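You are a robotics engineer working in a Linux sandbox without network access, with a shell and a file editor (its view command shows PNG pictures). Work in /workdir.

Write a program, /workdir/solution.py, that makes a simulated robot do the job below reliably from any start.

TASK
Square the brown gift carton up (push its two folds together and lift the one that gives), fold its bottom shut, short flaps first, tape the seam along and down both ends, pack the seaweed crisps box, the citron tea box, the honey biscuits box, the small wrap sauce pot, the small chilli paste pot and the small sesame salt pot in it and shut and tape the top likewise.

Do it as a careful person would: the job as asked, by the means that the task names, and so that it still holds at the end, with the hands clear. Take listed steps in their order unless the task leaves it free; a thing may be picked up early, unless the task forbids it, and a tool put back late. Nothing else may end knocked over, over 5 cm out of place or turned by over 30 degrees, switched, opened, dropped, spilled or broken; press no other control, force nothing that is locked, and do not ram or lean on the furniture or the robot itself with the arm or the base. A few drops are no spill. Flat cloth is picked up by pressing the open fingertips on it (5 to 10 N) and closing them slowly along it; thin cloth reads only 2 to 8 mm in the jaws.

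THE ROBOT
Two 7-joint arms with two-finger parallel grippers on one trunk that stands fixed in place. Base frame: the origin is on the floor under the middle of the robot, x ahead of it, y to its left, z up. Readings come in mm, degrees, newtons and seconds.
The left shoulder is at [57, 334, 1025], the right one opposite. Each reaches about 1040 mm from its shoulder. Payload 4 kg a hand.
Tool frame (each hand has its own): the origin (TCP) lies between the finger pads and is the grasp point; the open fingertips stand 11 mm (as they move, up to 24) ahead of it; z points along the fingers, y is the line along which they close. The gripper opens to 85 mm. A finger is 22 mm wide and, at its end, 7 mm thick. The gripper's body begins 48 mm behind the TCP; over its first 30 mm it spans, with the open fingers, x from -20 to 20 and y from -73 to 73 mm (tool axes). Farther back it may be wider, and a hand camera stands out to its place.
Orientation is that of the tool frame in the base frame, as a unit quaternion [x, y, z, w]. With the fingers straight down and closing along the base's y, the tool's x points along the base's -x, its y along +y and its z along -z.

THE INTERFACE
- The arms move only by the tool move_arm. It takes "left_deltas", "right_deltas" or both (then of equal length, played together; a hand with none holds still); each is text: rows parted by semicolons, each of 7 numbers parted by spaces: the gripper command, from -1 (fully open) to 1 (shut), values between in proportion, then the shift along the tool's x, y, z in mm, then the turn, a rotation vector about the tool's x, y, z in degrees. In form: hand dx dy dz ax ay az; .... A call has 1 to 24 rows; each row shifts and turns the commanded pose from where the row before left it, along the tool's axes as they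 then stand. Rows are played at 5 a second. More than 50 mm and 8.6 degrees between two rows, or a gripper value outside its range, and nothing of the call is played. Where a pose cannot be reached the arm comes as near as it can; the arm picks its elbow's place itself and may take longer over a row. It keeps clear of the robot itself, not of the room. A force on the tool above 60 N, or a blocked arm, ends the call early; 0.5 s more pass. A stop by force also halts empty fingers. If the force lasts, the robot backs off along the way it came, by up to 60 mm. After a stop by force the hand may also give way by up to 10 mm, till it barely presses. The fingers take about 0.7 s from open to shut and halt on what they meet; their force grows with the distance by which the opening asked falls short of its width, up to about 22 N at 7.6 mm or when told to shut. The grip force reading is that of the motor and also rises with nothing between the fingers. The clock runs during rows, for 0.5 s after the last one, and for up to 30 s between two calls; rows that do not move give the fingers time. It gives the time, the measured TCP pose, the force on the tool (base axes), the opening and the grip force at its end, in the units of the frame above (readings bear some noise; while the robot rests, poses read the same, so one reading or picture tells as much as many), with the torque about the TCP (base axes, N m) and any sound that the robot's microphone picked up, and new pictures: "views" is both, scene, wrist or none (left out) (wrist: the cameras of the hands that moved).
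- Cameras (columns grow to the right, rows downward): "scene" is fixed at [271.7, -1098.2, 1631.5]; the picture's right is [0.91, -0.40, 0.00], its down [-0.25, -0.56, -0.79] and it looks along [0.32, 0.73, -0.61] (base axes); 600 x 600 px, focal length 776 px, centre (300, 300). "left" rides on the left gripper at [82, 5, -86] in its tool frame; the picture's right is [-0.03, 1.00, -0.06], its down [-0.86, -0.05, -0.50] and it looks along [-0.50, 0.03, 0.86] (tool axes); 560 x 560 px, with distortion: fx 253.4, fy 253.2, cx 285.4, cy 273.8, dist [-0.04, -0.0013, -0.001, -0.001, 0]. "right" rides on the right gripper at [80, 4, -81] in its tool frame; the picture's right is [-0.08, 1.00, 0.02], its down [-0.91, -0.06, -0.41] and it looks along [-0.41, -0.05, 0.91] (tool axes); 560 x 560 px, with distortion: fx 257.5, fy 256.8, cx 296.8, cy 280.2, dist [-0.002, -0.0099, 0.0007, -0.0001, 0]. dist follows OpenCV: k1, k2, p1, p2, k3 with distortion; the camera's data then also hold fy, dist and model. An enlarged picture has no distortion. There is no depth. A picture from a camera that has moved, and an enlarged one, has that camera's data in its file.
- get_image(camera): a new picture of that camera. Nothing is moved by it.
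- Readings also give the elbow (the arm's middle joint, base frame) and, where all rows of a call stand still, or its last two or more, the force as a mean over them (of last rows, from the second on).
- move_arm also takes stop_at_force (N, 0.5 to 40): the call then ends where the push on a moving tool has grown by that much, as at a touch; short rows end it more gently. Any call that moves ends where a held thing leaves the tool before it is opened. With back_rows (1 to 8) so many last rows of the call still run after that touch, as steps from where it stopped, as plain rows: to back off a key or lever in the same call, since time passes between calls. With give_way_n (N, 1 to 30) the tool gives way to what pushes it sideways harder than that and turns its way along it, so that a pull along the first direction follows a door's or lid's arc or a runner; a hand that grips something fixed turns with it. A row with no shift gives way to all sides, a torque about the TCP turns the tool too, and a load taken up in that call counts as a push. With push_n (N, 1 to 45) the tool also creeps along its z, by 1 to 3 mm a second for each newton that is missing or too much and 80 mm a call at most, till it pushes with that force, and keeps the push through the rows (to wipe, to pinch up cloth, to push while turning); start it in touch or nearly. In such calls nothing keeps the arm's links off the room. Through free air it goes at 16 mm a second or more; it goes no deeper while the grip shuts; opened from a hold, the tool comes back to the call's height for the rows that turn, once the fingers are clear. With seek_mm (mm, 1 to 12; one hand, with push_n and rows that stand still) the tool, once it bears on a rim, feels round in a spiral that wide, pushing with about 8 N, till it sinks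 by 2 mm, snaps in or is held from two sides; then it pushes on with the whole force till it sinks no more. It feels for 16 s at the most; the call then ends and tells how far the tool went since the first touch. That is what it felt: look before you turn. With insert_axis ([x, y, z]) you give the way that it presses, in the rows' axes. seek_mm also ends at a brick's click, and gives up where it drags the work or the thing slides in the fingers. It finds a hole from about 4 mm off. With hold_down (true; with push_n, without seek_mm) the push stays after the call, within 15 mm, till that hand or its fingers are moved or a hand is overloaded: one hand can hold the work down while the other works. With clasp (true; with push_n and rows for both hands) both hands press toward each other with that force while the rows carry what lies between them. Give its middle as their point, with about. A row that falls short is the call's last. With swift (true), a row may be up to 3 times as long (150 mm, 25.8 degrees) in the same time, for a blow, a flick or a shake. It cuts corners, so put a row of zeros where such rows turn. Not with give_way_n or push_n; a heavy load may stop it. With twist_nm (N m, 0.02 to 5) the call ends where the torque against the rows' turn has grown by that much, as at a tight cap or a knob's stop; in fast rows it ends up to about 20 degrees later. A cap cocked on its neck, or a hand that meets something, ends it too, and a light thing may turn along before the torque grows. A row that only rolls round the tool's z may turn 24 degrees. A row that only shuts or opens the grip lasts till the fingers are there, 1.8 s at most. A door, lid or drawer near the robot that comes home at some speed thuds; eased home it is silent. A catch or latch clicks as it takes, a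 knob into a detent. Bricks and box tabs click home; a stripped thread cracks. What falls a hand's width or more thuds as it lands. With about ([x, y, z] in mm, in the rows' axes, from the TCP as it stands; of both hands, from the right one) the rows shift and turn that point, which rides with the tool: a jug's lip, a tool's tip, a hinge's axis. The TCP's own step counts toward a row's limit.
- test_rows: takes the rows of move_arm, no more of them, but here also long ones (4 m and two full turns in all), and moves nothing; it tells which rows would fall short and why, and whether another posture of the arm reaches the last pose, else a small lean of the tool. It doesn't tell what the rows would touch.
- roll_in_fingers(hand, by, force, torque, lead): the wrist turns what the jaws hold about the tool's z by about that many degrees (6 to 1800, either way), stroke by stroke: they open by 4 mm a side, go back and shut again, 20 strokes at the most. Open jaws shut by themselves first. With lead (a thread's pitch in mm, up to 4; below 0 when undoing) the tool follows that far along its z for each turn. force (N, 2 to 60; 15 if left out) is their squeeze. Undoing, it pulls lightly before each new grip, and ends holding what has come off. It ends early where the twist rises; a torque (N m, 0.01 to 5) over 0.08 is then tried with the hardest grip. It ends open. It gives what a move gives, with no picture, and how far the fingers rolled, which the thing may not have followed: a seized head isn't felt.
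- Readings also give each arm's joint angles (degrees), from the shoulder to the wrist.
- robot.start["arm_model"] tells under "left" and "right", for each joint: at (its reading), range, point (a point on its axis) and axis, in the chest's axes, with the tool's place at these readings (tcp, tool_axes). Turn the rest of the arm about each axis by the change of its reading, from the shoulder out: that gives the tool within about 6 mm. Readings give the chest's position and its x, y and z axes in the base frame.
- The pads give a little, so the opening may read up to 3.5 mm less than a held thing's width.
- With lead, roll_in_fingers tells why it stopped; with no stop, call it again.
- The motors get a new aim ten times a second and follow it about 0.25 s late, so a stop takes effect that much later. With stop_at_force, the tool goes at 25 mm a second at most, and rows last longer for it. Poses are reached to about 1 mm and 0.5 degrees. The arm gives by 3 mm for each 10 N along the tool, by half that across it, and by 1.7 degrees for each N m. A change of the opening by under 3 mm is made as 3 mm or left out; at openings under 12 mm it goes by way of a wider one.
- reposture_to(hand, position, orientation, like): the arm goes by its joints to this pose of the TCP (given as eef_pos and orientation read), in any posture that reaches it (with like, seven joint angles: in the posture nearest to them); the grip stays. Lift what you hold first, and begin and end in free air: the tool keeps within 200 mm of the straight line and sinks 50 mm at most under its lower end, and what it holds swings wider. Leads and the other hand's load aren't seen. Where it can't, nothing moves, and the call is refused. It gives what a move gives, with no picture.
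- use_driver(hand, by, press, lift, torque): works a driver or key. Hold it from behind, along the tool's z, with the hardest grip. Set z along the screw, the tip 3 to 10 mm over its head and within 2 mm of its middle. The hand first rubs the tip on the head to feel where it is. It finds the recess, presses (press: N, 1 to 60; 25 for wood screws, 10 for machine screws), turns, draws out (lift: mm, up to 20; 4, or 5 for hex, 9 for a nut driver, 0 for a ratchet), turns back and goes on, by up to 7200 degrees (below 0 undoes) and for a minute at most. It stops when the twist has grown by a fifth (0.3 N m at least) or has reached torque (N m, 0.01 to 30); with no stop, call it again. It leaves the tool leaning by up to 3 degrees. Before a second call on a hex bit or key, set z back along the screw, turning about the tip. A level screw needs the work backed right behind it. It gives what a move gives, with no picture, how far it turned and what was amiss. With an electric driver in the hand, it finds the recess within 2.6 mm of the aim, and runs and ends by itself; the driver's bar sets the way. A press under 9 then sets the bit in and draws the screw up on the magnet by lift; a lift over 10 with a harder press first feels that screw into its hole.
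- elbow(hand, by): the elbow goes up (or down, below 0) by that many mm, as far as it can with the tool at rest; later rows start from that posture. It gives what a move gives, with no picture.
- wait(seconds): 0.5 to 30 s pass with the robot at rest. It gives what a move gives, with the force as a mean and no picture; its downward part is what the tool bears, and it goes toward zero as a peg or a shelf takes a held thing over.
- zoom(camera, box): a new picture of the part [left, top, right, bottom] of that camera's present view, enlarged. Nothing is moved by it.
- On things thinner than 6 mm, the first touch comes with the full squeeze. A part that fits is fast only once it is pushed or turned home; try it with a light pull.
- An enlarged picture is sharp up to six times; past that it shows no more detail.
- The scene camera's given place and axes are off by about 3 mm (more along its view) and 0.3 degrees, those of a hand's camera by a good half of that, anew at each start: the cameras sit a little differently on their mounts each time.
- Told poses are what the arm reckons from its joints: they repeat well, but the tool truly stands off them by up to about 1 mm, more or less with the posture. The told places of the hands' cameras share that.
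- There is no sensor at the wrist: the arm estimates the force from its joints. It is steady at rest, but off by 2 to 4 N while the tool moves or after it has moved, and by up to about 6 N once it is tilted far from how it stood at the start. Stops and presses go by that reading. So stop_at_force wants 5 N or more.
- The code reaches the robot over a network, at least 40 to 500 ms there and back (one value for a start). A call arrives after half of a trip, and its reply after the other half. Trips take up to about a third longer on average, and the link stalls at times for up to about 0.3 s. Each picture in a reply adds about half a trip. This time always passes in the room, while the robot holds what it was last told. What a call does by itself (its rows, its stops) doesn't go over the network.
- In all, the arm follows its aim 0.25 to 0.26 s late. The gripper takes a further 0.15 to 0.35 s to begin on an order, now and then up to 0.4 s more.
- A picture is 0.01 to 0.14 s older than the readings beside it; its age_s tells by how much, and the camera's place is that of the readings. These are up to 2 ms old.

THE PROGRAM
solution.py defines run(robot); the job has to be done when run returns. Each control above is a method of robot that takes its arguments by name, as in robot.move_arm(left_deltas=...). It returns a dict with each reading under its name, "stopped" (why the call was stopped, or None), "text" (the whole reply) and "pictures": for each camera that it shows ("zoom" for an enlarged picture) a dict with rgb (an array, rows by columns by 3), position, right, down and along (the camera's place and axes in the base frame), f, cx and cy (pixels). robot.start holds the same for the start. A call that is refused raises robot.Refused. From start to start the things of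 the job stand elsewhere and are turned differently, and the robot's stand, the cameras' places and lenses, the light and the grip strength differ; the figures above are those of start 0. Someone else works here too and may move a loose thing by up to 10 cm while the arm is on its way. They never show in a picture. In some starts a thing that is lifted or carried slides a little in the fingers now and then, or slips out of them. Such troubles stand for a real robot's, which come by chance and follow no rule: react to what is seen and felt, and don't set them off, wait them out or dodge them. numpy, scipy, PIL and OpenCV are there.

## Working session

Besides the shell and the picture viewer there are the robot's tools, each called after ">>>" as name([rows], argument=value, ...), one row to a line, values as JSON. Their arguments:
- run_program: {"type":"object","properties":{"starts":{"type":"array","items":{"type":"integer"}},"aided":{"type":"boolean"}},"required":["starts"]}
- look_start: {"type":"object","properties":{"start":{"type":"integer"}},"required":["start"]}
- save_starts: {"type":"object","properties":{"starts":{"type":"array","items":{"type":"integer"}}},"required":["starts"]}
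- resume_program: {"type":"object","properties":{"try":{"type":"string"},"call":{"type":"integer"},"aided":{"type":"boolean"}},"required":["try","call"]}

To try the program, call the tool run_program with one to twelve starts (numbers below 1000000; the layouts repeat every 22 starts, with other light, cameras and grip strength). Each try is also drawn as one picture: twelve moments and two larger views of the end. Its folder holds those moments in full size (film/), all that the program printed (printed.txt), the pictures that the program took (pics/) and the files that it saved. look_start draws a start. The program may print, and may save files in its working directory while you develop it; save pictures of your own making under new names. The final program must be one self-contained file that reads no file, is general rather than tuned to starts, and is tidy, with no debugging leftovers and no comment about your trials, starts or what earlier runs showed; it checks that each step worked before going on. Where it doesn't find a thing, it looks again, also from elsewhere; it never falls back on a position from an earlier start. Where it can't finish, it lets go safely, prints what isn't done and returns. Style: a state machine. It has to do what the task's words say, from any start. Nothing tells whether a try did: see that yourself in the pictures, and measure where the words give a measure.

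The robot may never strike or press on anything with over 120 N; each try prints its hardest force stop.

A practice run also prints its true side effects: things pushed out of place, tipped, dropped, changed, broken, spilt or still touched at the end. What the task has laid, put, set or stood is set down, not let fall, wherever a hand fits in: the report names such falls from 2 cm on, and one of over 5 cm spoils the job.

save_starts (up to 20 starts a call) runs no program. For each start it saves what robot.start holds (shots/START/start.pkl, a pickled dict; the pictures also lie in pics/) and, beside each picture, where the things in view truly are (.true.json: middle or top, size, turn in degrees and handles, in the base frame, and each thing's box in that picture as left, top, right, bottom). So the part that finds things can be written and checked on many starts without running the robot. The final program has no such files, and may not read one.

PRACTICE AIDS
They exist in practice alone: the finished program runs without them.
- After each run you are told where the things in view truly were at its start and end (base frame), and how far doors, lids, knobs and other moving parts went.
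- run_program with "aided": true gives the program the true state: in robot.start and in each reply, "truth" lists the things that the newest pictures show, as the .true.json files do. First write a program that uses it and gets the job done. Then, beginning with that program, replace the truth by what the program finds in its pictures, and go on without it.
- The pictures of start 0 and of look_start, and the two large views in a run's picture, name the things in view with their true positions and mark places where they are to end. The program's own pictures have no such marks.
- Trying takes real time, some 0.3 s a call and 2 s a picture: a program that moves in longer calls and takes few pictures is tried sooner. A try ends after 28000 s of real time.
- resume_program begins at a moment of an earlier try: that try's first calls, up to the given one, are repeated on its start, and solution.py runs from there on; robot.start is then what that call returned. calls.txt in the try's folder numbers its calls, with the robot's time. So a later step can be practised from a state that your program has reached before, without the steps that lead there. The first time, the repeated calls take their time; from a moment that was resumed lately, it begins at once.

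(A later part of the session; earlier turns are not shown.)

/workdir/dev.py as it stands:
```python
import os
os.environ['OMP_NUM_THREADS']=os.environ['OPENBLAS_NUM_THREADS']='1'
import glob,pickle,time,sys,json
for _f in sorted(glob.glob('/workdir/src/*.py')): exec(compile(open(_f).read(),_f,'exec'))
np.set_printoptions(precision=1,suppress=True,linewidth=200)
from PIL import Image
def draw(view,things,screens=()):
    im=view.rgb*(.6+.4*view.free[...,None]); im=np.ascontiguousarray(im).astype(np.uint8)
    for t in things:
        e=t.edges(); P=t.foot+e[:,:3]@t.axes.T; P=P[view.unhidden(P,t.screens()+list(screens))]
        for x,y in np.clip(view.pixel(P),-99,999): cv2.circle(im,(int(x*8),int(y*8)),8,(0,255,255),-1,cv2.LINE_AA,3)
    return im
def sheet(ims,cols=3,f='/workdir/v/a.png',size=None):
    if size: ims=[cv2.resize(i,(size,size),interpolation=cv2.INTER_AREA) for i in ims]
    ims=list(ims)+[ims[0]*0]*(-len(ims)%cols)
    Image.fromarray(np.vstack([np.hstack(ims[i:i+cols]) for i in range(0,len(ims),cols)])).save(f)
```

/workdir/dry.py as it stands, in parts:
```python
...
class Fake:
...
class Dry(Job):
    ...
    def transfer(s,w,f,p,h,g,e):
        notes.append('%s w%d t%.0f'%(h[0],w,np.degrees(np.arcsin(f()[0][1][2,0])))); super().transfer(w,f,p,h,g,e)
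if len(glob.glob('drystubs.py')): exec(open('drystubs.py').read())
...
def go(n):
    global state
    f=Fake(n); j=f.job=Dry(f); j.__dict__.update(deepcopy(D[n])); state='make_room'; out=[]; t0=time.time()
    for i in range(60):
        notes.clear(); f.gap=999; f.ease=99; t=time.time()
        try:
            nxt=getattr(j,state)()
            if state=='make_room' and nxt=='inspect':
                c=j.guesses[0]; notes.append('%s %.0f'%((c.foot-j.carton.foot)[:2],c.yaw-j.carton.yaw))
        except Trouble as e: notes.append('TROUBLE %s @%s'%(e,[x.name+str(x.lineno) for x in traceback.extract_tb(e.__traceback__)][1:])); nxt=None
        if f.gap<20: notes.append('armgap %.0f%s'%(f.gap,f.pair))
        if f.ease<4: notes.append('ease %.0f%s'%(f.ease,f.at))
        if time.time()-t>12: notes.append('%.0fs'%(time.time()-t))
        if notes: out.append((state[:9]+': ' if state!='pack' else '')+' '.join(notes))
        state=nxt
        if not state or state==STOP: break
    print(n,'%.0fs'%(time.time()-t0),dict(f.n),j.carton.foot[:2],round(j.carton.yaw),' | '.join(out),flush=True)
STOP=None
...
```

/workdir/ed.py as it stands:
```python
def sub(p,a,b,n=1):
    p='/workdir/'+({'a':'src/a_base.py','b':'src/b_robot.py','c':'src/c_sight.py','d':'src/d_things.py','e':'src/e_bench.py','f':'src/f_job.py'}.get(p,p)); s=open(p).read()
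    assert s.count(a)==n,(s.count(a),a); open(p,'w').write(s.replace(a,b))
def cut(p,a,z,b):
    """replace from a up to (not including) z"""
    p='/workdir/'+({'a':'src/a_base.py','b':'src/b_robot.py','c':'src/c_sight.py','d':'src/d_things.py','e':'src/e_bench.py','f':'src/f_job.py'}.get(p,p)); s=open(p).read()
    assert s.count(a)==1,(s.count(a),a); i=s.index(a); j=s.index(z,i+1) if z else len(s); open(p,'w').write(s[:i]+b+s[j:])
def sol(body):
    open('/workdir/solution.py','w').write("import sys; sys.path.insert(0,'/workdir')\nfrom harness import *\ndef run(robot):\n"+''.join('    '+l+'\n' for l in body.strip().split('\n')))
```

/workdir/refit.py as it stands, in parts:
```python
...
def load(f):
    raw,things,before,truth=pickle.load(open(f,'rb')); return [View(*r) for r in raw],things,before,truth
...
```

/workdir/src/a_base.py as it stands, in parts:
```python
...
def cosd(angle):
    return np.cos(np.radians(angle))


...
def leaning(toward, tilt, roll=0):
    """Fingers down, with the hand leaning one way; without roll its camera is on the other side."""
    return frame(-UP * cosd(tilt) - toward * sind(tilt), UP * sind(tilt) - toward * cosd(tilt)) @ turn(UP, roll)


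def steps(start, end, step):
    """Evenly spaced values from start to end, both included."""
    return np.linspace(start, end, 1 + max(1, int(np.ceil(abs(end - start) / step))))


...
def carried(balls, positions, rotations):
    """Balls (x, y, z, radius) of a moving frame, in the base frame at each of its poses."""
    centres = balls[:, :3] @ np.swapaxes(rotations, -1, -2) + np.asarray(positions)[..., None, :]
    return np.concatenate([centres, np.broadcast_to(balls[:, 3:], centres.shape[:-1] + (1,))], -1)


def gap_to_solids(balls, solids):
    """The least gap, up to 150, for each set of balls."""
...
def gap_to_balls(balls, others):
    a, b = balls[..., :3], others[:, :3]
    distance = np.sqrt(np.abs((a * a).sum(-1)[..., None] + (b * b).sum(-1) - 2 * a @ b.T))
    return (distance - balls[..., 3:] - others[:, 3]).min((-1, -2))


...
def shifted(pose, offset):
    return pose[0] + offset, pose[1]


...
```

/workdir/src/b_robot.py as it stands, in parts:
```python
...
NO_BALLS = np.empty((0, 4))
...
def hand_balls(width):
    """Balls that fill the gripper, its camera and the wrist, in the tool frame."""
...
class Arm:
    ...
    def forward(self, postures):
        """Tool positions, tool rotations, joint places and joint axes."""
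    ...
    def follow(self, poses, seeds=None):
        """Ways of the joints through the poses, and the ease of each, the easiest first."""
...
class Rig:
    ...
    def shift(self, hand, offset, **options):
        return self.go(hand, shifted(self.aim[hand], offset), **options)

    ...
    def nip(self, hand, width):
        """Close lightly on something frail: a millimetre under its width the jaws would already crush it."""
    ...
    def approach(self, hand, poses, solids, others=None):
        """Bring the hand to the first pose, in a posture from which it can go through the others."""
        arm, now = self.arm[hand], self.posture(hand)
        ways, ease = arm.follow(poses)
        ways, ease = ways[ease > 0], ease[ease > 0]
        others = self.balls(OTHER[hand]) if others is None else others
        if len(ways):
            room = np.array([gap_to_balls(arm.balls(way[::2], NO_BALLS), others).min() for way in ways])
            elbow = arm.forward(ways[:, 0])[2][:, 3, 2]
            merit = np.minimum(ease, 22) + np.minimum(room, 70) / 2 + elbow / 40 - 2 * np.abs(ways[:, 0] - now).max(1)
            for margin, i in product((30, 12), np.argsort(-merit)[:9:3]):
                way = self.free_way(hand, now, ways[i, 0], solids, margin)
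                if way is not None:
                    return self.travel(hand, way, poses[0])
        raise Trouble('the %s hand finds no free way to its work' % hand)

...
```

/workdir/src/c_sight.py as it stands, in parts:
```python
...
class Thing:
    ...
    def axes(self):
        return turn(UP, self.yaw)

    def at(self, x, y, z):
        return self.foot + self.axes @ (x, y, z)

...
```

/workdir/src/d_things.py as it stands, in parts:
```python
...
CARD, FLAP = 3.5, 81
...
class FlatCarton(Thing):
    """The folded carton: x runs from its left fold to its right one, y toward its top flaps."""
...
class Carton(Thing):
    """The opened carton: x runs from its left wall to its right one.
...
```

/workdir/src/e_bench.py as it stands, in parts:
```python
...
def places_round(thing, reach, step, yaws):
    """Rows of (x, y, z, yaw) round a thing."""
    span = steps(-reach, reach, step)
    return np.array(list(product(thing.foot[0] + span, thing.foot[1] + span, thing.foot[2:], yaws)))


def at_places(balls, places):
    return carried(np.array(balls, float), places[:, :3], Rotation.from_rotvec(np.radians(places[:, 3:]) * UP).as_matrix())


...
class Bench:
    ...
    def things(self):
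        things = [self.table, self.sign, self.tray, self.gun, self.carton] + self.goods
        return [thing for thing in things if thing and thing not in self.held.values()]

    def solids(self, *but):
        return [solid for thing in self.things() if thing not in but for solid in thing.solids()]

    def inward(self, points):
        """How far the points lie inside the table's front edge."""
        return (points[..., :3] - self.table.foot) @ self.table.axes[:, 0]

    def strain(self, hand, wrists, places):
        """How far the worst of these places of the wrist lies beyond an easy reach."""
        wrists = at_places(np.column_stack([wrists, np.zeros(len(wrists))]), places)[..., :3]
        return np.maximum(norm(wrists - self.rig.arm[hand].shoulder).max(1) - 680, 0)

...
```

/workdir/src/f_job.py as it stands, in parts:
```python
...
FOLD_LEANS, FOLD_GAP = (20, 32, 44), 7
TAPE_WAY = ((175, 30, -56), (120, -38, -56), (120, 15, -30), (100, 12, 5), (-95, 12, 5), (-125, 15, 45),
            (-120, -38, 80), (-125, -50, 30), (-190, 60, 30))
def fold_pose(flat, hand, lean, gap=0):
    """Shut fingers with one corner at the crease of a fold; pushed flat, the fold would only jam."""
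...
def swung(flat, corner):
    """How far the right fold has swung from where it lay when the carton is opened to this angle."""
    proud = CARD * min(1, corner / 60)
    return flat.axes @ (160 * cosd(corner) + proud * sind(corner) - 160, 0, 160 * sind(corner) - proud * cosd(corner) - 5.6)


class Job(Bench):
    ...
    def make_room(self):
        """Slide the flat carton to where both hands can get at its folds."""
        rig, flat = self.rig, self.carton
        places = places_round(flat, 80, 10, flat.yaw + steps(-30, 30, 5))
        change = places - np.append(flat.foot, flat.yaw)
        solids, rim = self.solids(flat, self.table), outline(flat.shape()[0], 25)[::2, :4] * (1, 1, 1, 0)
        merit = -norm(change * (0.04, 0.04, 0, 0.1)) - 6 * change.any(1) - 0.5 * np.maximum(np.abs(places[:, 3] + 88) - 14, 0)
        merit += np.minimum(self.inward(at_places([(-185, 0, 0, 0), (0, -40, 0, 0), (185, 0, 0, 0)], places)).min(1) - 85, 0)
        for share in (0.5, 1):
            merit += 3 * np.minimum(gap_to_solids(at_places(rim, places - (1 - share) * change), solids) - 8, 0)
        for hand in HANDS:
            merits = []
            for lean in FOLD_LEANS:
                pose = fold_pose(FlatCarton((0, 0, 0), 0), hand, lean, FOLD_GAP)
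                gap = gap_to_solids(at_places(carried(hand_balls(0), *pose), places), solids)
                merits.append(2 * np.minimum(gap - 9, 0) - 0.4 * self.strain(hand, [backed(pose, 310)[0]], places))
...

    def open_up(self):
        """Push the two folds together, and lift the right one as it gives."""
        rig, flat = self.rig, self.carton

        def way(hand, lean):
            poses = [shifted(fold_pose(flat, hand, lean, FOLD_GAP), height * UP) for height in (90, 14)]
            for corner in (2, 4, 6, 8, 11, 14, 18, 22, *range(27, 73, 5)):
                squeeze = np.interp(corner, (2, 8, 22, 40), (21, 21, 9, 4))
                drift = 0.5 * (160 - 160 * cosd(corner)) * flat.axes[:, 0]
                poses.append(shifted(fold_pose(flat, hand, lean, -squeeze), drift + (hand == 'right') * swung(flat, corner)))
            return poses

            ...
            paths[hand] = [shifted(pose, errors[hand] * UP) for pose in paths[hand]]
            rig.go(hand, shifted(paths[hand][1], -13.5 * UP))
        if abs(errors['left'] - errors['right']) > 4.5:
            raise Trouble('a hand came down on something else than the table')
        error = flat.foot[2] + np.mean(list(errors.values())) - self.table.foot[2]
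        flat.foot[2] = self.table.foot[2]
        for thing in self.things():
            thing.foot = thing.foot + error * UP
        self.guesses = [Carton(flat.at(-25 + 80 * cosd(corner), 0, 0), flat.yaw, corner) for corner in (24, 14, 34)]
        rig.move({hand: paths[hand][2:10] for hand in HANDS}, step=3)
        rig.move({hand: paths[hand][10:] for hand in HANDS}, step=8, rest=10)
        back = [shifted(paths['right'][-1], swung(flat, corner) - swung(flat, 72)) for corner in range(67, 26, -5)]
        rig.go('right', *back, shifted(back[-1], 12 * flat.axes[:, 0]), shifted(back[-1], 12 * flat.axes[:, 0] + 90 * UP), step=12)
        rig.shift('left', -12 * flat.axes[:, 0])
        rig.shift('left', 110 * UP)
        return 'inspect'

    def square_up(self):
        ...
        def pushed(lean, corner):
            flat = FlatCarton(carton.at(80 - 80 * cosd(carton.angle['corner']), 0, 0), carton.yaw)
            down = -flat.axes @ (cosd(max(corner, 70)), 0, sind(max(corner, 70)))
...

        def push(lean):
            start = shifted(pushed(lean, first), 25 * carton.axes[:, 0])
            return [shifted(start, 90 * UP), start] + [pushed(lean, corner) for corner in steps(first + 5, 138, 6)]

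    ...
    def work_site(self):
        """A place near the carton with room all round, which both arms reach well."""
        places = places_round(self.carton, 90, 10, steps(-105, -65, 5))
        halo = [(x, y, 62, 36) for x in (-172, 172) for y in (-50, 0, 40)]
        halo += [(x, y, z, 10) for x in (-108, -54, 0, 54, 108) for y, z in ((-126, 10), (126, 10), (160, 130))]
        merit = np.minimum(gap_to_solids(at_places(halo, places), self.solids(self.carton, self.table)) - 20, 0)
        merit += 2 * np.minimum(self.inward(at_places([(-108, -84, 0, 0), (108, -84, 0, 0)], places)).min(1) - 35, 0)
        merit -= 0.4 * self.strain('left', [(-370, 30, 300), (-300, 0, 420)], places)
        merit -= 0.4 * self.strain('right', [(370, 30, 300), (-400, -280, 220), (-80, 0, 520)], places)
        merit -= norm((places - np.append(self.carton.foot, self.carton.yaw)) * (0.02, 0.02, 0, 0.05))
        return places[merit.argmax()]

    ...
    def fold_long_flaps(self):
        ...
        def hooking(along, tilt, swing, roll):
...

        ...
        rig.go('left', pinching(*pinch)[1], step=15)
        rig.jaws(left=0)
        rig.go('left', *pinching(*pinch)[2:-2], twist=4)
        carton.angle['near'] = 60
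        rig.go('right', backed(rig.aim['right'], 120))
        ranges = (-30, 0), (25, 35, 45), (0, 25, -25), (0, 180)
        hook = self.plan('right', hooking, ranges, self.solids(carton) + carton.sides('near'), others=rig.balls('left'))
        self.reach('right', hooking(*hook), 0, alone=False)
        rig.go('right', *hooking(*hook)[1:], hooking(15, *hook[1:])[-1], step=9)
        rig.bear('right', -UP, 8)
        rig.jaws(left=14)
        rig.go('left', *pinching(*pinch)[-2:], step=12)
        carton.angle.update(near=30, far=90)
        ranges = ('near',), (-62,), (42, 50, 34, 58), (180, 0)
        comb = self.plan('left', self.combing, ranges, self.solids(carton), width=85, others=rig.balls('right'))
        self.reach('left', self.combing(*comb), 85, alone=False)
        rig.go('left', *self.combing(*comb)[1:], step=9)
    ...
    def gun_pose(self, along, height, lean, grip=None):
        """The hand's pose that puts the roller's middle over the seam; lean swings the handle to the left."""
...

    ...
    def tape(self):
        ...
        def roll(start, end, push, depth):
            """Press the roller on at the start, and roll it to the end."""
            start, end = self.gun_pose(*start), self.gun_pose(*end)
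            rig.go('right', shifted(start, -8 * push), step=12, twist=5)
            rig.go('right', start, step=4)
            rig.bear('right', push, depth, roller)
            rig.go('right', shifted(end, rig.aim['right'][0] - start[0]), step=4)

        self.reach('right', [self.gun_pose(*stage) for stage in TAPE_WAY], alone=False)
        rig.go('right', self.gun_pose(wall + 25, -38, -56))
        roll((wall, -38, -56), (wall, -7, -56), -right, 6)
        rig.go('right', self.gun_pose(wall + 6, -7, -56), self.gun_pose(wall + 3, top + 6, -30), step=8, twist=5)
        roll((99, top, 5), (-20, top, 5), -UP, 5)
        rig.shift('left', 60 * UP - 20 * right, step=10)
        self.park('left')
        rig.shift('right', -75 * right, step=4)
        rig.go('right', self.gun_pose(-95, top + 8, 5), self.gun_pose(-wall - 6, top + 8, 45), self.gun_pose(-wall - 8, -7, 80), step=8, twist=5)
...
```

View /workdir/v/a.png

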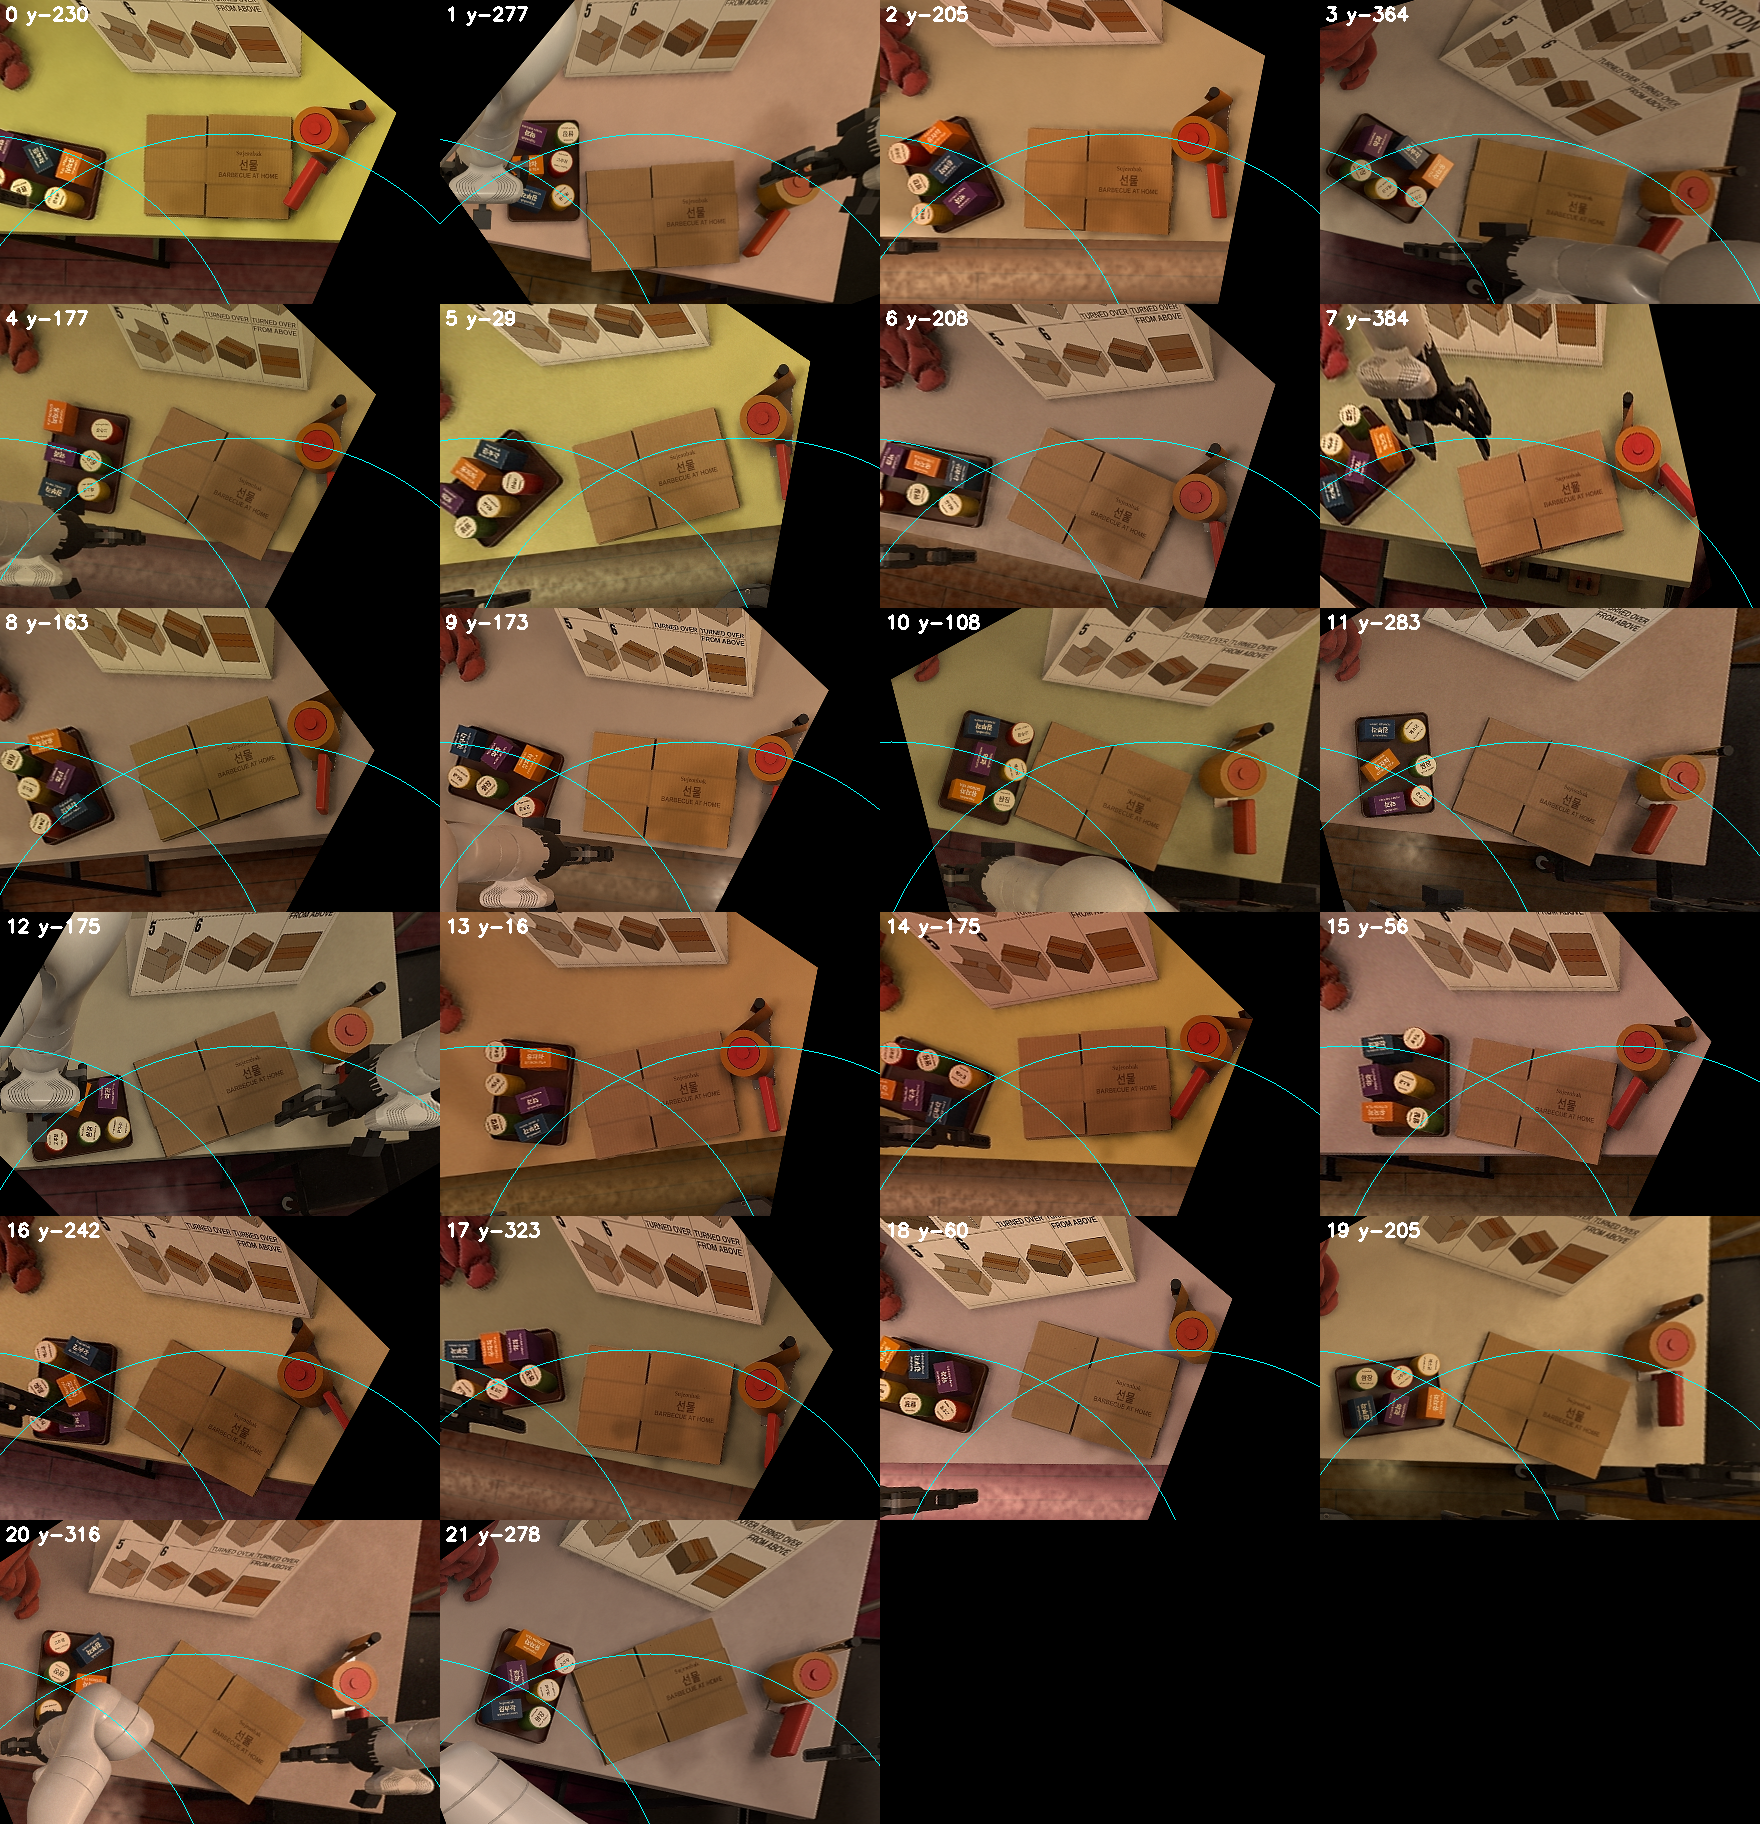

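```bash
cd /workdir && python3 why.py 1 way 3; python3 - <<'EOF'
from dev import *
D=pickle.load(open('db.pkl','rb'))
for n in range(22):
    d=D[n]; f=d['carton']; t=d['table']; print(n,f.foot[:2].round(),round(f.yaw),'tab',round(t.yaw),'pin in',round((f.at(15,-116,0)-t.foot)@t.axes[:,0]),end=' | ' if n%2==0 else '\n')
EOF
```

```text
('right', 44) st-427 ease10/10 solid10 -16 step9/27 ball[-4.5 -6.5 12.3 6.5] 
('right', 20) st-302 ease30/30 solid10 -16 step9/27 ball[-4.5 -6.5 12.3 6.5] 
('right', 32) st-367 ease19/19 solid10 -17 step9/27 ball[-4.5 -6.5 12.3 6.5] 
0 [ 703. -310.] -92 tab -2 pin in 60 | 1 [ 574. -357.] -86 tab -10 pin in 27
2 [ 666. -285.] -92 tab -1 pin in 29 | 3 [ 613. -442.] -102 tab -14 pin in 82
4 [ 673. -250.] -115 tab -8 pin in 32 | 5 [ 688. -106.] -75 tab 7 pin in 42
6 [ 620. -281.] -114 tab -12 pin in 55 | 7 [ 629. -462.] -77 tab -9 pin in 40
8 [ 712. -239.] -72 tab 5 pin in 71 | 9 [ 665. -252.] -97 tab -7 pin in 28
10 [ 645. -182.] -112 tab -9 pin in 24 | 11 [ 655. -357.] -112 tab -7 pin in 15
12 [ 680. -251.] -71 tab 4 pin in 61 | 13 [661. -95.] -79 tab 7 pin in 23
14 [ 687. -255.] -86 tab -2 pin in 81 | 15 [ 646. -135.] -102 tab 0 pin in 20
16 [ 615. -313.] -118 tab -9 pin in 12 | 17 [ 645. -402.] -98 tab -11 pin in 41
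18 [ 685. -137.] -106 tab 0 pin in 70 | 19 [ 641. -280.] -111 tab -2 pin in 28
20 [ 627. -382.] -124 tab -8 pin in 70 | 21 [ 682. -353.] -70 tab -12 pin in 133
```

```bash
cd /workdir
cat > /tmp/e.py <<'EOF'
from ed import *
sub('a',"others[:, 3]).min((-1, -2))","others[:, 3]).min((-1, -2), initial=150)")
sub('b','''            elbow = arm.forward(ways[:, 0])[2][:, 3, 2]
            merit = np.minimum(ease, 22) + np.minimum(room, 70) / 2 + elbow / 40 - 2 * np.abs(ways[:, 0] - now).max(1)
''','''            elbow = np.array([arm.forward(way)[2][:, 3, 2].min() for way in ways])
            merit = np.minimum(ease, 22) + np.minimum(room, 70) / 2 + elbow / 40
            merit -= 2.5 * np.abs(ways[:, 0] - now).max(1) + np.abs(ways[:, 0, 4])
''')
sub('f',"hooking(15, *hook[1:])[-1]","hooking(40, *hook[1:])[-1]")
sub('f',"[::2, :4] * (1, 1, 1, 0)","[::2, :4] * (1, 1, 0, 0) + (0, 0, 12, 0)")
sub('f',"[(-185, 0, 0, 0), (0, -40, 0, 0), (185, 0, 0, 0)]","[(-185, 0, 0, 0), (15, -48, 0, 0), (185, 0, 0, 0)]")
sub('f','''    def open_up(self):
        """Push the two folds together, and lift the right one as it gives."""
        rig, flat = self.rig, self.carton
''','''    def drift(self):
        """How far the carton is best moved along while it opens, to have room and reach for squaring it."""
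        flat, drifts = self.carton, steps(-90, 50, 10)
        places = np.array([(*flat.at(drift, 0, 0), flat.yaw) for drift in drifts])
        overhang = [(-185 - out, y, 0.87 * out, CARD) for out in (15, 30, 45, 60) for y in steps(-126, 126, 30)]
        fingers = carried(hand_balls(0), *fold_pose(FlatCarton((0, 0, 0), 0), 'left', FOLD_LEANS[1], FOLD_GAP))
        halo = at_places(np.vstack([overhang, fingers, (205, -15, 70, 30)]), places)
        merit = 2 * np.minimum(gap_to_solids(halo, self.solids(flat, self.table)) - 20, 0) - 0.01 * np.abs(drifts)
        merit += np.minimum(self.inward(at_places([(15, -116, 0, 0)], places))[:, 0] - 18, 0)
        return drifts[np.argmax(merit - 0.2 * self.strain('left', [(-70, -375, 190)], places))] * flat.axes[:, 0]

    def open_up(self):
        """Push the two folds together, and lift the right one as it gives."""
        rig, flat, drift = self.rig, self.carton, self.drift()
''')
sub('f','''                drift = 0.5 * (160 - 160 * cosd(corner)) * flat.axes[:, 0]
                poses.append(shifted(fold_pose(flat, hand, lean, -squeeze), drift + (hand == 'right') * swung(flat, corner)))
''','''                offset = np.interp(corner, (22, 72), (0, 1)) * drift + (hand == 'right') * swung(flat, corner)
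                poses.append(shifted(fold_pose(flat, hand, lean, -squeeze), offset))
''')
sub('f',"Carton(flat.at(-25 + 80 * cosd(corner), 0, 0), flat.yaw, corner)","Carton(flat.at(80 * cosd(corner) - 80, 0, 0) + drift, flat.yaw, corner)")
sub('f',"pushed(lean, first), 25 * carton.axes[:, 0])","pushed(lean, first), 18 * carton.axes[:, 0])")
sub('f',"rig.shift('left', -12 * flat.axes[:, 0])","rig.shift('left', -11 * flat.axes[:, 0])")
sub('f',"for stage in TAPE_WAY], alone=False)","for stage in TAPE_WAY], alone=False, others=NO_BALLS)")
sub('f',"places_round(self.carton, 90, 10, steps(-105, -65, 5))","places_round(self.carton, 130, 10, steps(-105, -65, 5))")
sub('f',"[(-370, 30, 300), (-300, 0, 420)], places)","[(-380, 20, 280), (-300, 0, 420), (-100, -200, 430)], places)")
EOF
PYTHONPATH=. python3 /tmp/e.py; sed -i 's/if f.gap<20/if f.gap<(11 if state.startswith("fold") else 20)/' dry.py; sed -i "s/notes.append('%s w%d t%.0f'%(h\[0\],w,/notes.append('%s%d:%.0f'%(h[0],w,/; s/' | '.join(out)/'|'.join(out)/" dry.py; python3 dry.py
```

```text
1 5s {'repo': 3, 'move': 3} [ 553.6 -406.8] -116 make_room: [-20. -50.] -30|open_up: r.wayNone=-inf TROUBLE the right hand has no room or reach for its work @['open_up134', 'plan49']
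0 17s {'move': 229, 'repo': 115} [ 655.6 -235.6] -90 r54:-12|r54:-12|l54:10|r54:10|r72:-12|l72:10|r72:-12|l72:10|r72:10|fold_shor: armgap 4[23, 27, 282]
2 16s {'move': 220, 'repo': 110} [ 648.5 -250.6] -90 roll_over: l.way(0,49,15)=-21|r54:-12|r54:-12|l54:10|r54:10|r72:-12|r72:-12|l46:-12|r46:-20|fold_shor: armgap 4[23, 27, 282]
3 14s {'move': 189, 'repo': 92} [ 568.8 -369.5] -95 tape: ease -19('r', [97, 110, 104, 98, 132, -40, 23], 399)|r54:-12|r54:-12|r54:10|r72:18|r72:-12|r72:18|fold_shor: armgap 4[23, 27, 282]|tape: l.steadyNone=-inf TROUBLE the left hand has no room or reach for its work @['tape394', 'plan49']
4 18s {'repo': 108, 'move': 215} [ 663.2 -225.1] -90 make_room: [0. 0.] 25|r54:-20|r54:-12|r54:10|r72:40|r72:18|l46:18|r72:10|fold_shor: armgap 4[23, 27, 282]
5 17s {'move': 221, 'repo': 110} [ 663.6 -153.7] -85 r54:-20|r54:30|l54:18|l72:10|r72:-12|l72:40|l46:10|r72:10|fold_shor: armgap 4[23, 27, 282]
7 5s {'repo': 7, 'move': 20} [ 617.  -435.3] -87 make_room: [-10.   0.] -10|square_up: l.pinNone=-inf TROUBLE the left hand has no room or reach for its work @['square_up181', 'plan49']
6 14s {'move': 139, 'repo': 72} [ 612.2 -231.4] -100 r54:-12|r54:-12|r54:18|r72:-12|l46:30 TROUBLE the left hand finds no free way to its work @['pack478', 'transfer38', 'transfer491', 'reach59', 'approach271']
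9 16s {'move': 220, 'repo': 112} [ 654.3 -208.5] -95 roll_over: l.way(0,35,15)=-24|r54:-12|r54:-20|l54:10|r54:10|r72:18|r72:30|l46:-12|r46:-20|fold_shor: armgap 4[23, 27, 282]
8 19s {'repo': 109, 'move': 223} [ 658.6 -195.6] -90 make_room: [-20.   0.] -10|roll_over: l.way(0,42,25)=-21|r54:-12|r54:-20|l54:10|r54:10|r72:-12|r72:-12|l72:10|r72:10|fold_shor: armgap 4[23, 27, 282]
10 19s {'repo': 108, 'move': 223} [ 644.3 -198.7] -95 make_room: [  0. -30.] 10|roll_over: l.way(0,49,15)=-29|l54:18|r54:-12|r54:-12|r54:10|l72:18|r72:-12|r72:30|r46:-20|fold_shor: armgap 4[23, 27, 282]
11 19s {'repo': 112, 'move': 215} [ 650.5 -304.4] -95 make_room: [10.  0.] 10|roll_over: l.way(0,35,15)=-65 l.way(16,35,5)=-23|tape: ease -14('r', [85, 106, 109, 75, 139, -47, 13], 398)|r54:-12|r54:-12|r54:18|r72:-12|r72:-12|l72:40|r72:18|fold_shor: armgap 4[23, 27, 282]|fold_long: l.pinching(78,0)=-20
12 15s {'move': 212, 'repo': 106} [ 645.8 -240.3] -90 r54:-12|r54:-12|r54:10|r72:-12|r72:-12|l46:-12|r72:10|fold_shor: armgap 4[23, 27, 282]
13 19s {'repo': 114, 'move': 222} [650.3 -70.1] -80 make_room: [  0. -10.] -10|tape: ease -9('r', [89, 102, 110, 47, -31, 61, -178], 398)|l54:30|r54:-12|l54:30|r54:-12|r54:18|r72:40|r72:18|r72:10|fold_shor: armgap 4[23, 27, 282]|tape: ease -16('r', [88, 108, 111, 42, -33, 63, -186], 398)
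14 17s {'repo': 109, 'move': 223} [ 652.1 -220.5] -90 make_room: [10. 10.] 0|r54:-12|r54:-20|l54:10|r54:10|r72:-12|r72:18|l46:10|r72:10|fold_shor: armgap 4[23, 27, 282]
15 19s {'repo': 112, 'move': 223} [ 658.9 -121.5] -80 make_room: [80.  0.] 0|roll_over: r.way(0,35,5)=-64 r.way(16,49,5)=-22|r54:-12|l54:10|r54:-12|r54:18|l72:10|r72:-12|r72:30|l72:18|fold_shor: armgap 4[23, 27, 282]
16 18s {'repo': 105, 'move': 206} [ 633.5 -268.2] -90 make_room: [10. 30.] 30|r54:-20|r54:-12|r54:10|r72:30|r72:-12|r72:10|fold_shor: armgap 4[23, 27, 282]
17 21s {'move': 221, 'repo': 126} [ 613.8 -378.4] -100 tape: ease -17('r', [85, 108, 108, 85, 135, -44, 18], 398)|r54:-12|r54:-12|r54:10|l72:40|r72:-12|l46:40|r72:-12|r72:18|fold_shor: armgap 4[1, 27, 282]|fold_long: l.pinching(86,0)=-31 l.combing('near',-62,58,180)=-26|tape: l.steady(-15,-20,45,0,0)=-23 armgap 16[-9, -5, 396]
18 16s {'move': 212, 'repo': 112} [ 635.5 -125.4] -85 tape: ease -11('r', [90, 103, 110, 54, 147, -60, 2], 398)|r54:-20|l54:30|l54:18|l72:10|r72:-12|l72:30|l72:18|fold_shor: armgap 4[23, 27, 282]
19 19s {'repo': 113, 'move': 214} [ 631.7 -246.3] -95 make_room: [0. 0.] 10|roll_over: l.way(0,35,25)=-31|tape: ease -18('r', [77, 85, 71, 46, 193, -72, -16], 398)|r54:-20|r54:-12|l54:-12|r54:10|r72:-12|r72:-12|r72:18|fold_shor: armgap 4[23, 27, 282]
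20 20s {'repo': 113, 'move': 214} [ 608.9 -318.8] -90 make_room: [0. 0.] 25|tape: armgap 18[-2, -8, 400]|l54:40|r54:-12|r54:-12|r54:10|r72:18|r72:-12|r72:10|fold_shor: armgap 4[23, 27, 282]
21 18s {'repo': 113, 'move': 215} [ 607.6 -303.3] -90 make_room: [-20.   0.] -5|tape: ease -16('r', [96, 107, 107, 90, 135, -41, 21], 399)|r54:-12|r54:-12|r54:10|r72:40|l46:-12|r72:-12|r72:10|fold_shor: armgap 4[23, 27, 282]
```

```bash
cd /workdir && cat > /tmp/t.py <<'EOF'
from dry import *
f=Fake(11); j=f.job=Dry(f); j.__dict__.update(deepcopy(D[11])); arm=j.rig.arm['right']
def path(L,tilt):
    g=(Gun.GRIP+8*UP,leaning(-X,tilt))
    W=((175, 30, -56), (120, -38, -56), (120, 15, -30), (100, 12, 5), (-95, 12, 5), (-125, 15, 45),(-120, -38, L), (-125, -50, 30), (-190, 60, 30))
    return [j.gun_pose(*s,g) for s in W]
for fl in (False,True):
 for place in ((650,-304,-95),(650,-304,-80),(570,-370,-95),(570,-370,-75),(650,-70,-80),(650,-70,-65),(632,-246,-95),(632,-246,-80)):
  j.carton=Carton((*place[:2],735),place[2],90,False,fl); out=''
  for L in (80,65):
    out+=' L%d:'%L
    for tilt in (35,25,15,5):
        P=path(L,tilt); w,e=arm.follow(P); q=np.degrees(w)
        good=e[q[:,:,2].max(1)<60]; out+=' %d/%d'%(e[0],good.max() if len(good) else -99)
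  print(fl,place,out)
j.carton=Carton((650,-304,735),-95,90,False); w,e=arm.follow(path(80,25)); q=np.degrees(w).astype(int)
for i in (0,np.flatnonzero(q[:,:,2].max(1)<60)[0]): print(e[i]); print(q[i,::4])
EOF
PYTHONPATH=. python3 /tmp/t.py; python3 why.py 7 pin | head -3;  python3 why.py 3 steady 2 | head -3; python3 why.py 1 way 3
```

```text
(52, -25, 90) st-49 ease24/-1 solid0 150 step0/10 ball[-7.5 3.5 20.8 3.5] other 49 step0 ball[ 0. 0. -270. 47.] r56
(52, -25, 270) st-49 ease24/-1 solid0 150 step0/10 ball[-7.5 3.5 20.8 3.5] other 49 step0 ball[ 0. 0. -270. 47.] r56
(46, -25, 90) st-36 ease24/-2 solid0 150 step0/10 ball[-7.5 3.5 20.8 3.5] other 49 step0 ball[ 0. 0. -270. 47.] r56
(-15, -20, 55, -20, 0) st-129 ease30/-10 solid0 98 step5/6 ball[-7.5 18.5 20.2 3.5] other 14 step5 ball[ 0. 0. -150. 47.] r15
(-15, -20, 55, -20, 180) st-129 ease30/-10 solid0 86 step5/6 ball[ 85. 0. -101. 22.] other 9 step5 ball[ 45. 20. -156. 28.] r15
(-15, -20, 45, -20, 0) st-90 ease30/-11 solid0 98 step5/6 ball[-7.5 18.5 20.2 3.5] other 30 step5 ball[ 0. 0. -150. 47.] r15
('right', 32) st-383 ease17/17 solid10 -14 step11/27 ball[-7.5 -3.5 20.8 3.5] 
('right', 20) st-316 ease29/29 solid10 -14 step12/27 ball[-4.5 -6.5 12.3 6.5] 
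('right', 44) st-444 ease6/6 solid10 -14 step11/27 ball[-7.5 -3.5 20.8 3.5] Traceback (most recent call last):
  File "/tmp/t.py", line 1, in <module>
    from dry import *
  File "/workdir/dry.py", line 2, in <module>
    from dev import *
  File "/workdir/dev.py", line 4, in <module>
    for _f in sorted(glob.glob('/workdir/src/*.py')): exec(compile(open(_f).read(),_f,'exec'))
                                                      ~~~~^^^^^^^^^^^^^^^^^^^^^^^^^^^^^^^^^^^^
  File "/workdir/src/a_base.py", line 11, in <module>
    import cv2
ModuleNotFoundError: No module named 'cv2'
```

```bash
cd /workdir && cat > py <<'EOF'
#!/bin/bash
cd /workdir; PYTHONPATH=/workdir:$PYTHONPATH python3 "$@"
EOF
chmod +x py; ./py /tmp/t.py; cat > plan.py <<'EOF'
from dev import *
def plan_view(things,size=420):
    im=np.full((size,size*3//2,3),255,np.uint8); c=[t for t in things if isinstance(t,(Carton,FlatCarton))][0].foot; k=size/600
    for t in things:
        for s in t.solids():
            P=s.centre+np.array(list(product((-1,1),repeat=3)))*s.half@s.axes.T
            p=np.column_stack([(c[1]-P[:,1])*k+size*.75,(c[0]-P[:,0])*k+size/2]).astype(np.int32)
            cv2.polylines(im,[cv2.convexHull(p)],True,(200,0,0) if 'carton' in t.NAME else (0,0,0),1,cv2.LINE_AA)
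    return im
if __name__=='__main__':
    from dry import *
    import dry; dry.state='x'; ims=[]
    for n in map(int,sys.argv[1:]):
        f=Fake(n); j=f.job=Dry(f); j.__dict__.update(deepcopy(D[n])); j.make_room(); ims.append(plan_view(j.things()+j.guesses,300))
    sheet(ims,2)
EOF
python3 plan.py 1 7 3 15
```

```text
False (650, -304, -95)  L80: 11/11 6/6 6/6 -2/-2 L65: 11/11 6/6 6/6 4/-2
False (650, -304, -80)  L80: 10/10 7/7 9/9 -2/-2 L65: 10/10 7/7 12/9 7/-2
False (570, -370, -95)  L80: -19/-35 8/5 5/5 -3/-3 L65: -7/-23 8/5 5/5 -3/-3
False (570, -370, -75)  L80: 1/1 0/0 -5/-5 -11/-11 L65: 5/5 2/2 -5/-5 -11/-11
False (650, -70, -80)  L80: 1/0 13/8 12/9 8/7 L65: 11/11 13/8 12/9 8/7
False (650, -70, -65)  L80: 12/12 14/14 8/8 0/0 L65: 12/12 14/14 8/8 6/0
False (632, -246, -95)  L80: 13/13 6/5 5/4 1/0 L65: 13/13 6/5 5/4 3/0
False (632, -246, -80)  L80: 11/11 10/10 5/5 0/0 L65: 11/11 12/10 8/6 6/0
True (650, -304, -95)  L80: 14/13 8/7 3/-1 -13/-47 L65: 15/15 8/7 5/-1 -8/-47
True (650, -304, -80)  L80: 11/11 6/6 3/3 -12/-13 L65: 16/16 7/7 3/3 -4/-13
True (570, -370, -95)  L80: 10/10 5/5 -4/-4 -18/-55 L65: 11/11 5/5 -4/-4 -9/-46
True (570, -370, -75)  L80: 5/5 -3/-3 -9/-9 -15/-27 L65: 5/5 -3/-3 -9/-9 -15/-15
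True (650, -70, -80)  L80: -53/-79 9/2 7/0 -2/-2 L65: 13/7 9/2 7/0 -1/-2
True (650, -70, -65)  L80: 13/13 14/12 1/1 -16/-45 L65: 13/13 15/14 1/1 -3/-36
True (632, -246, -95)  L80: 11/9 8/4 1/1 -13/-13 L65: 12/12 8/4 3/1 -9/-13
True (632, -246, -80)  L80: 14/9 9/8 -1/-1 -15/-50 L65: 14/9 9/8 0/-1 -4/-38
6.4351123692952665
[[-88  57 -55  96 116 -31  72]
 [-90  72 -90 111 105  16 105]
 [-69  42 -93 119 118  47  91]
 [-29  37 -80 113 112  68  78]
 [ 18  49 -53  88 110  95 108]
 [ 37  71 -35  72 117 104 127]
 [  7  48 -59 101 113  89  89]]
6.4351123692952665
[[-88  57 -55  96 116 -31  72]
 [-90  72 -90 111 105  16 105]
 [-69  42 -93 119 118  47  91]
 [-29  37 -80 113 112  68  78]
 [ 18  49 -53  88 110  95 108]
 [ 37  71 -35  72 117 104 127]
 [  7  48 -59 101 113  89  89]]
```

View /workdir/v/a.png

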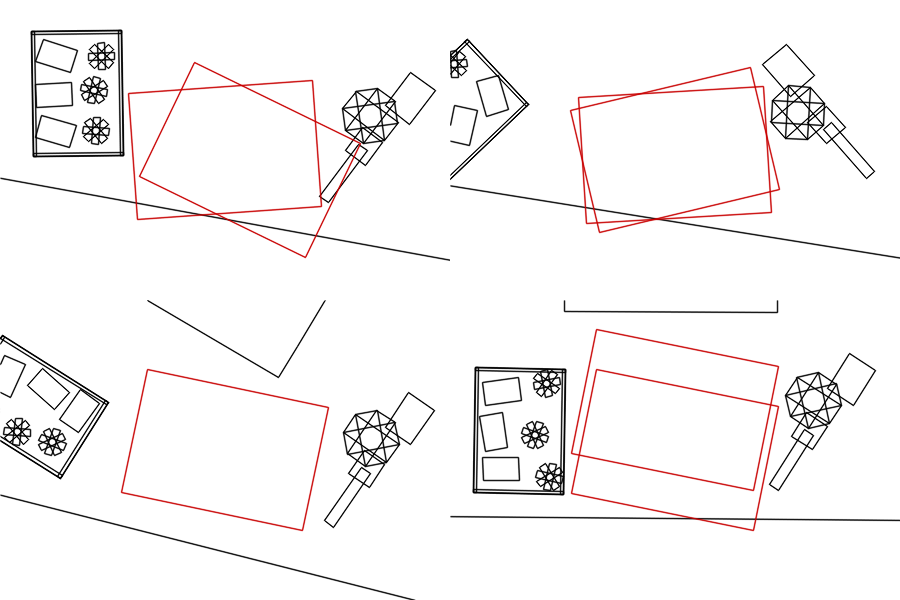

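```bash
cd /workdir && sed -i 's/leaning(-X,tilt))/leaning(-X,tilt,180))/; s/for L in (80,65)/for L in (80,)/; s/for tilt in (35,25,15,5)/for tilt in (35,25,15,5,-5)/; s/for i in (0,np.flat.*: print(e/for i in (0,): print(e/' /tmp/t.py && ./py /tmp/t.py
```

```text
False (650, -304, -95)  L80: 12/12 20/20 16/16 10/10 7/7
False (650, -304, -80)  L80: 10/10 20/20 16/16 10/10 7/7
False (570, -370, -95)  L80: -19/-35 13/13 5/5 -1/-1 -5/-5
False (570, -370, -75)  L80: 2/2 2/2 -5/-5 -11/-11 -14/-14
False (650, -70, -80)  L80: 1/0 14/14 21/21 16/16 14/14
False (650, -70, -65)  L80: 13/13 16/13 25/25 20/20 18/18
False (632, -246, -95)  L80: 13/13 19/19 12/12 6/6 3/3
False (632, -246, -80)  L80: 10/10 20/20 15/15 9/9 6/6
True (650, -304, -95)  L80: 12/12 16/16 10/10 7/7 6/6
True (650, -304, -80)  L80: 12/12 16/16 10/10 6/6 6/6
True (570, -370, -95)  L80: 12/12 5/5 -2/-2 -6/-6 -7/-7
True (570, -370, -75)  L80: 4/4 -3/-3 -9/-9 -13/-13 -18/-18
True (650, -70, -80)  L80: -78/-79 13/13 16/16 14/14 14/14
True (650, -70, -65)  L80: 14/14 24/24 20/20 17/17 16/16
True (632, -246, -95)  L80: 11/9 12/12 6/6 2/2 2/2
True (632, -246, -80)  L80: 13/8 15/15 9/9 5/5 4/4
20.071357332767278
[[ -67   44  -16   97   91  -58  -98]
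 [ -60   33  -19  112   76  -45  -74]
 [ -12    8   -2  121   10  -15   -3]
 [  42   13   23  115  -70  -23   56]
 [  61   37   21   90 -102  -54  106]
 [  65   66   21   74 -102  -69  122]
 [  58   34   23  103  -90  -42   79]]
```

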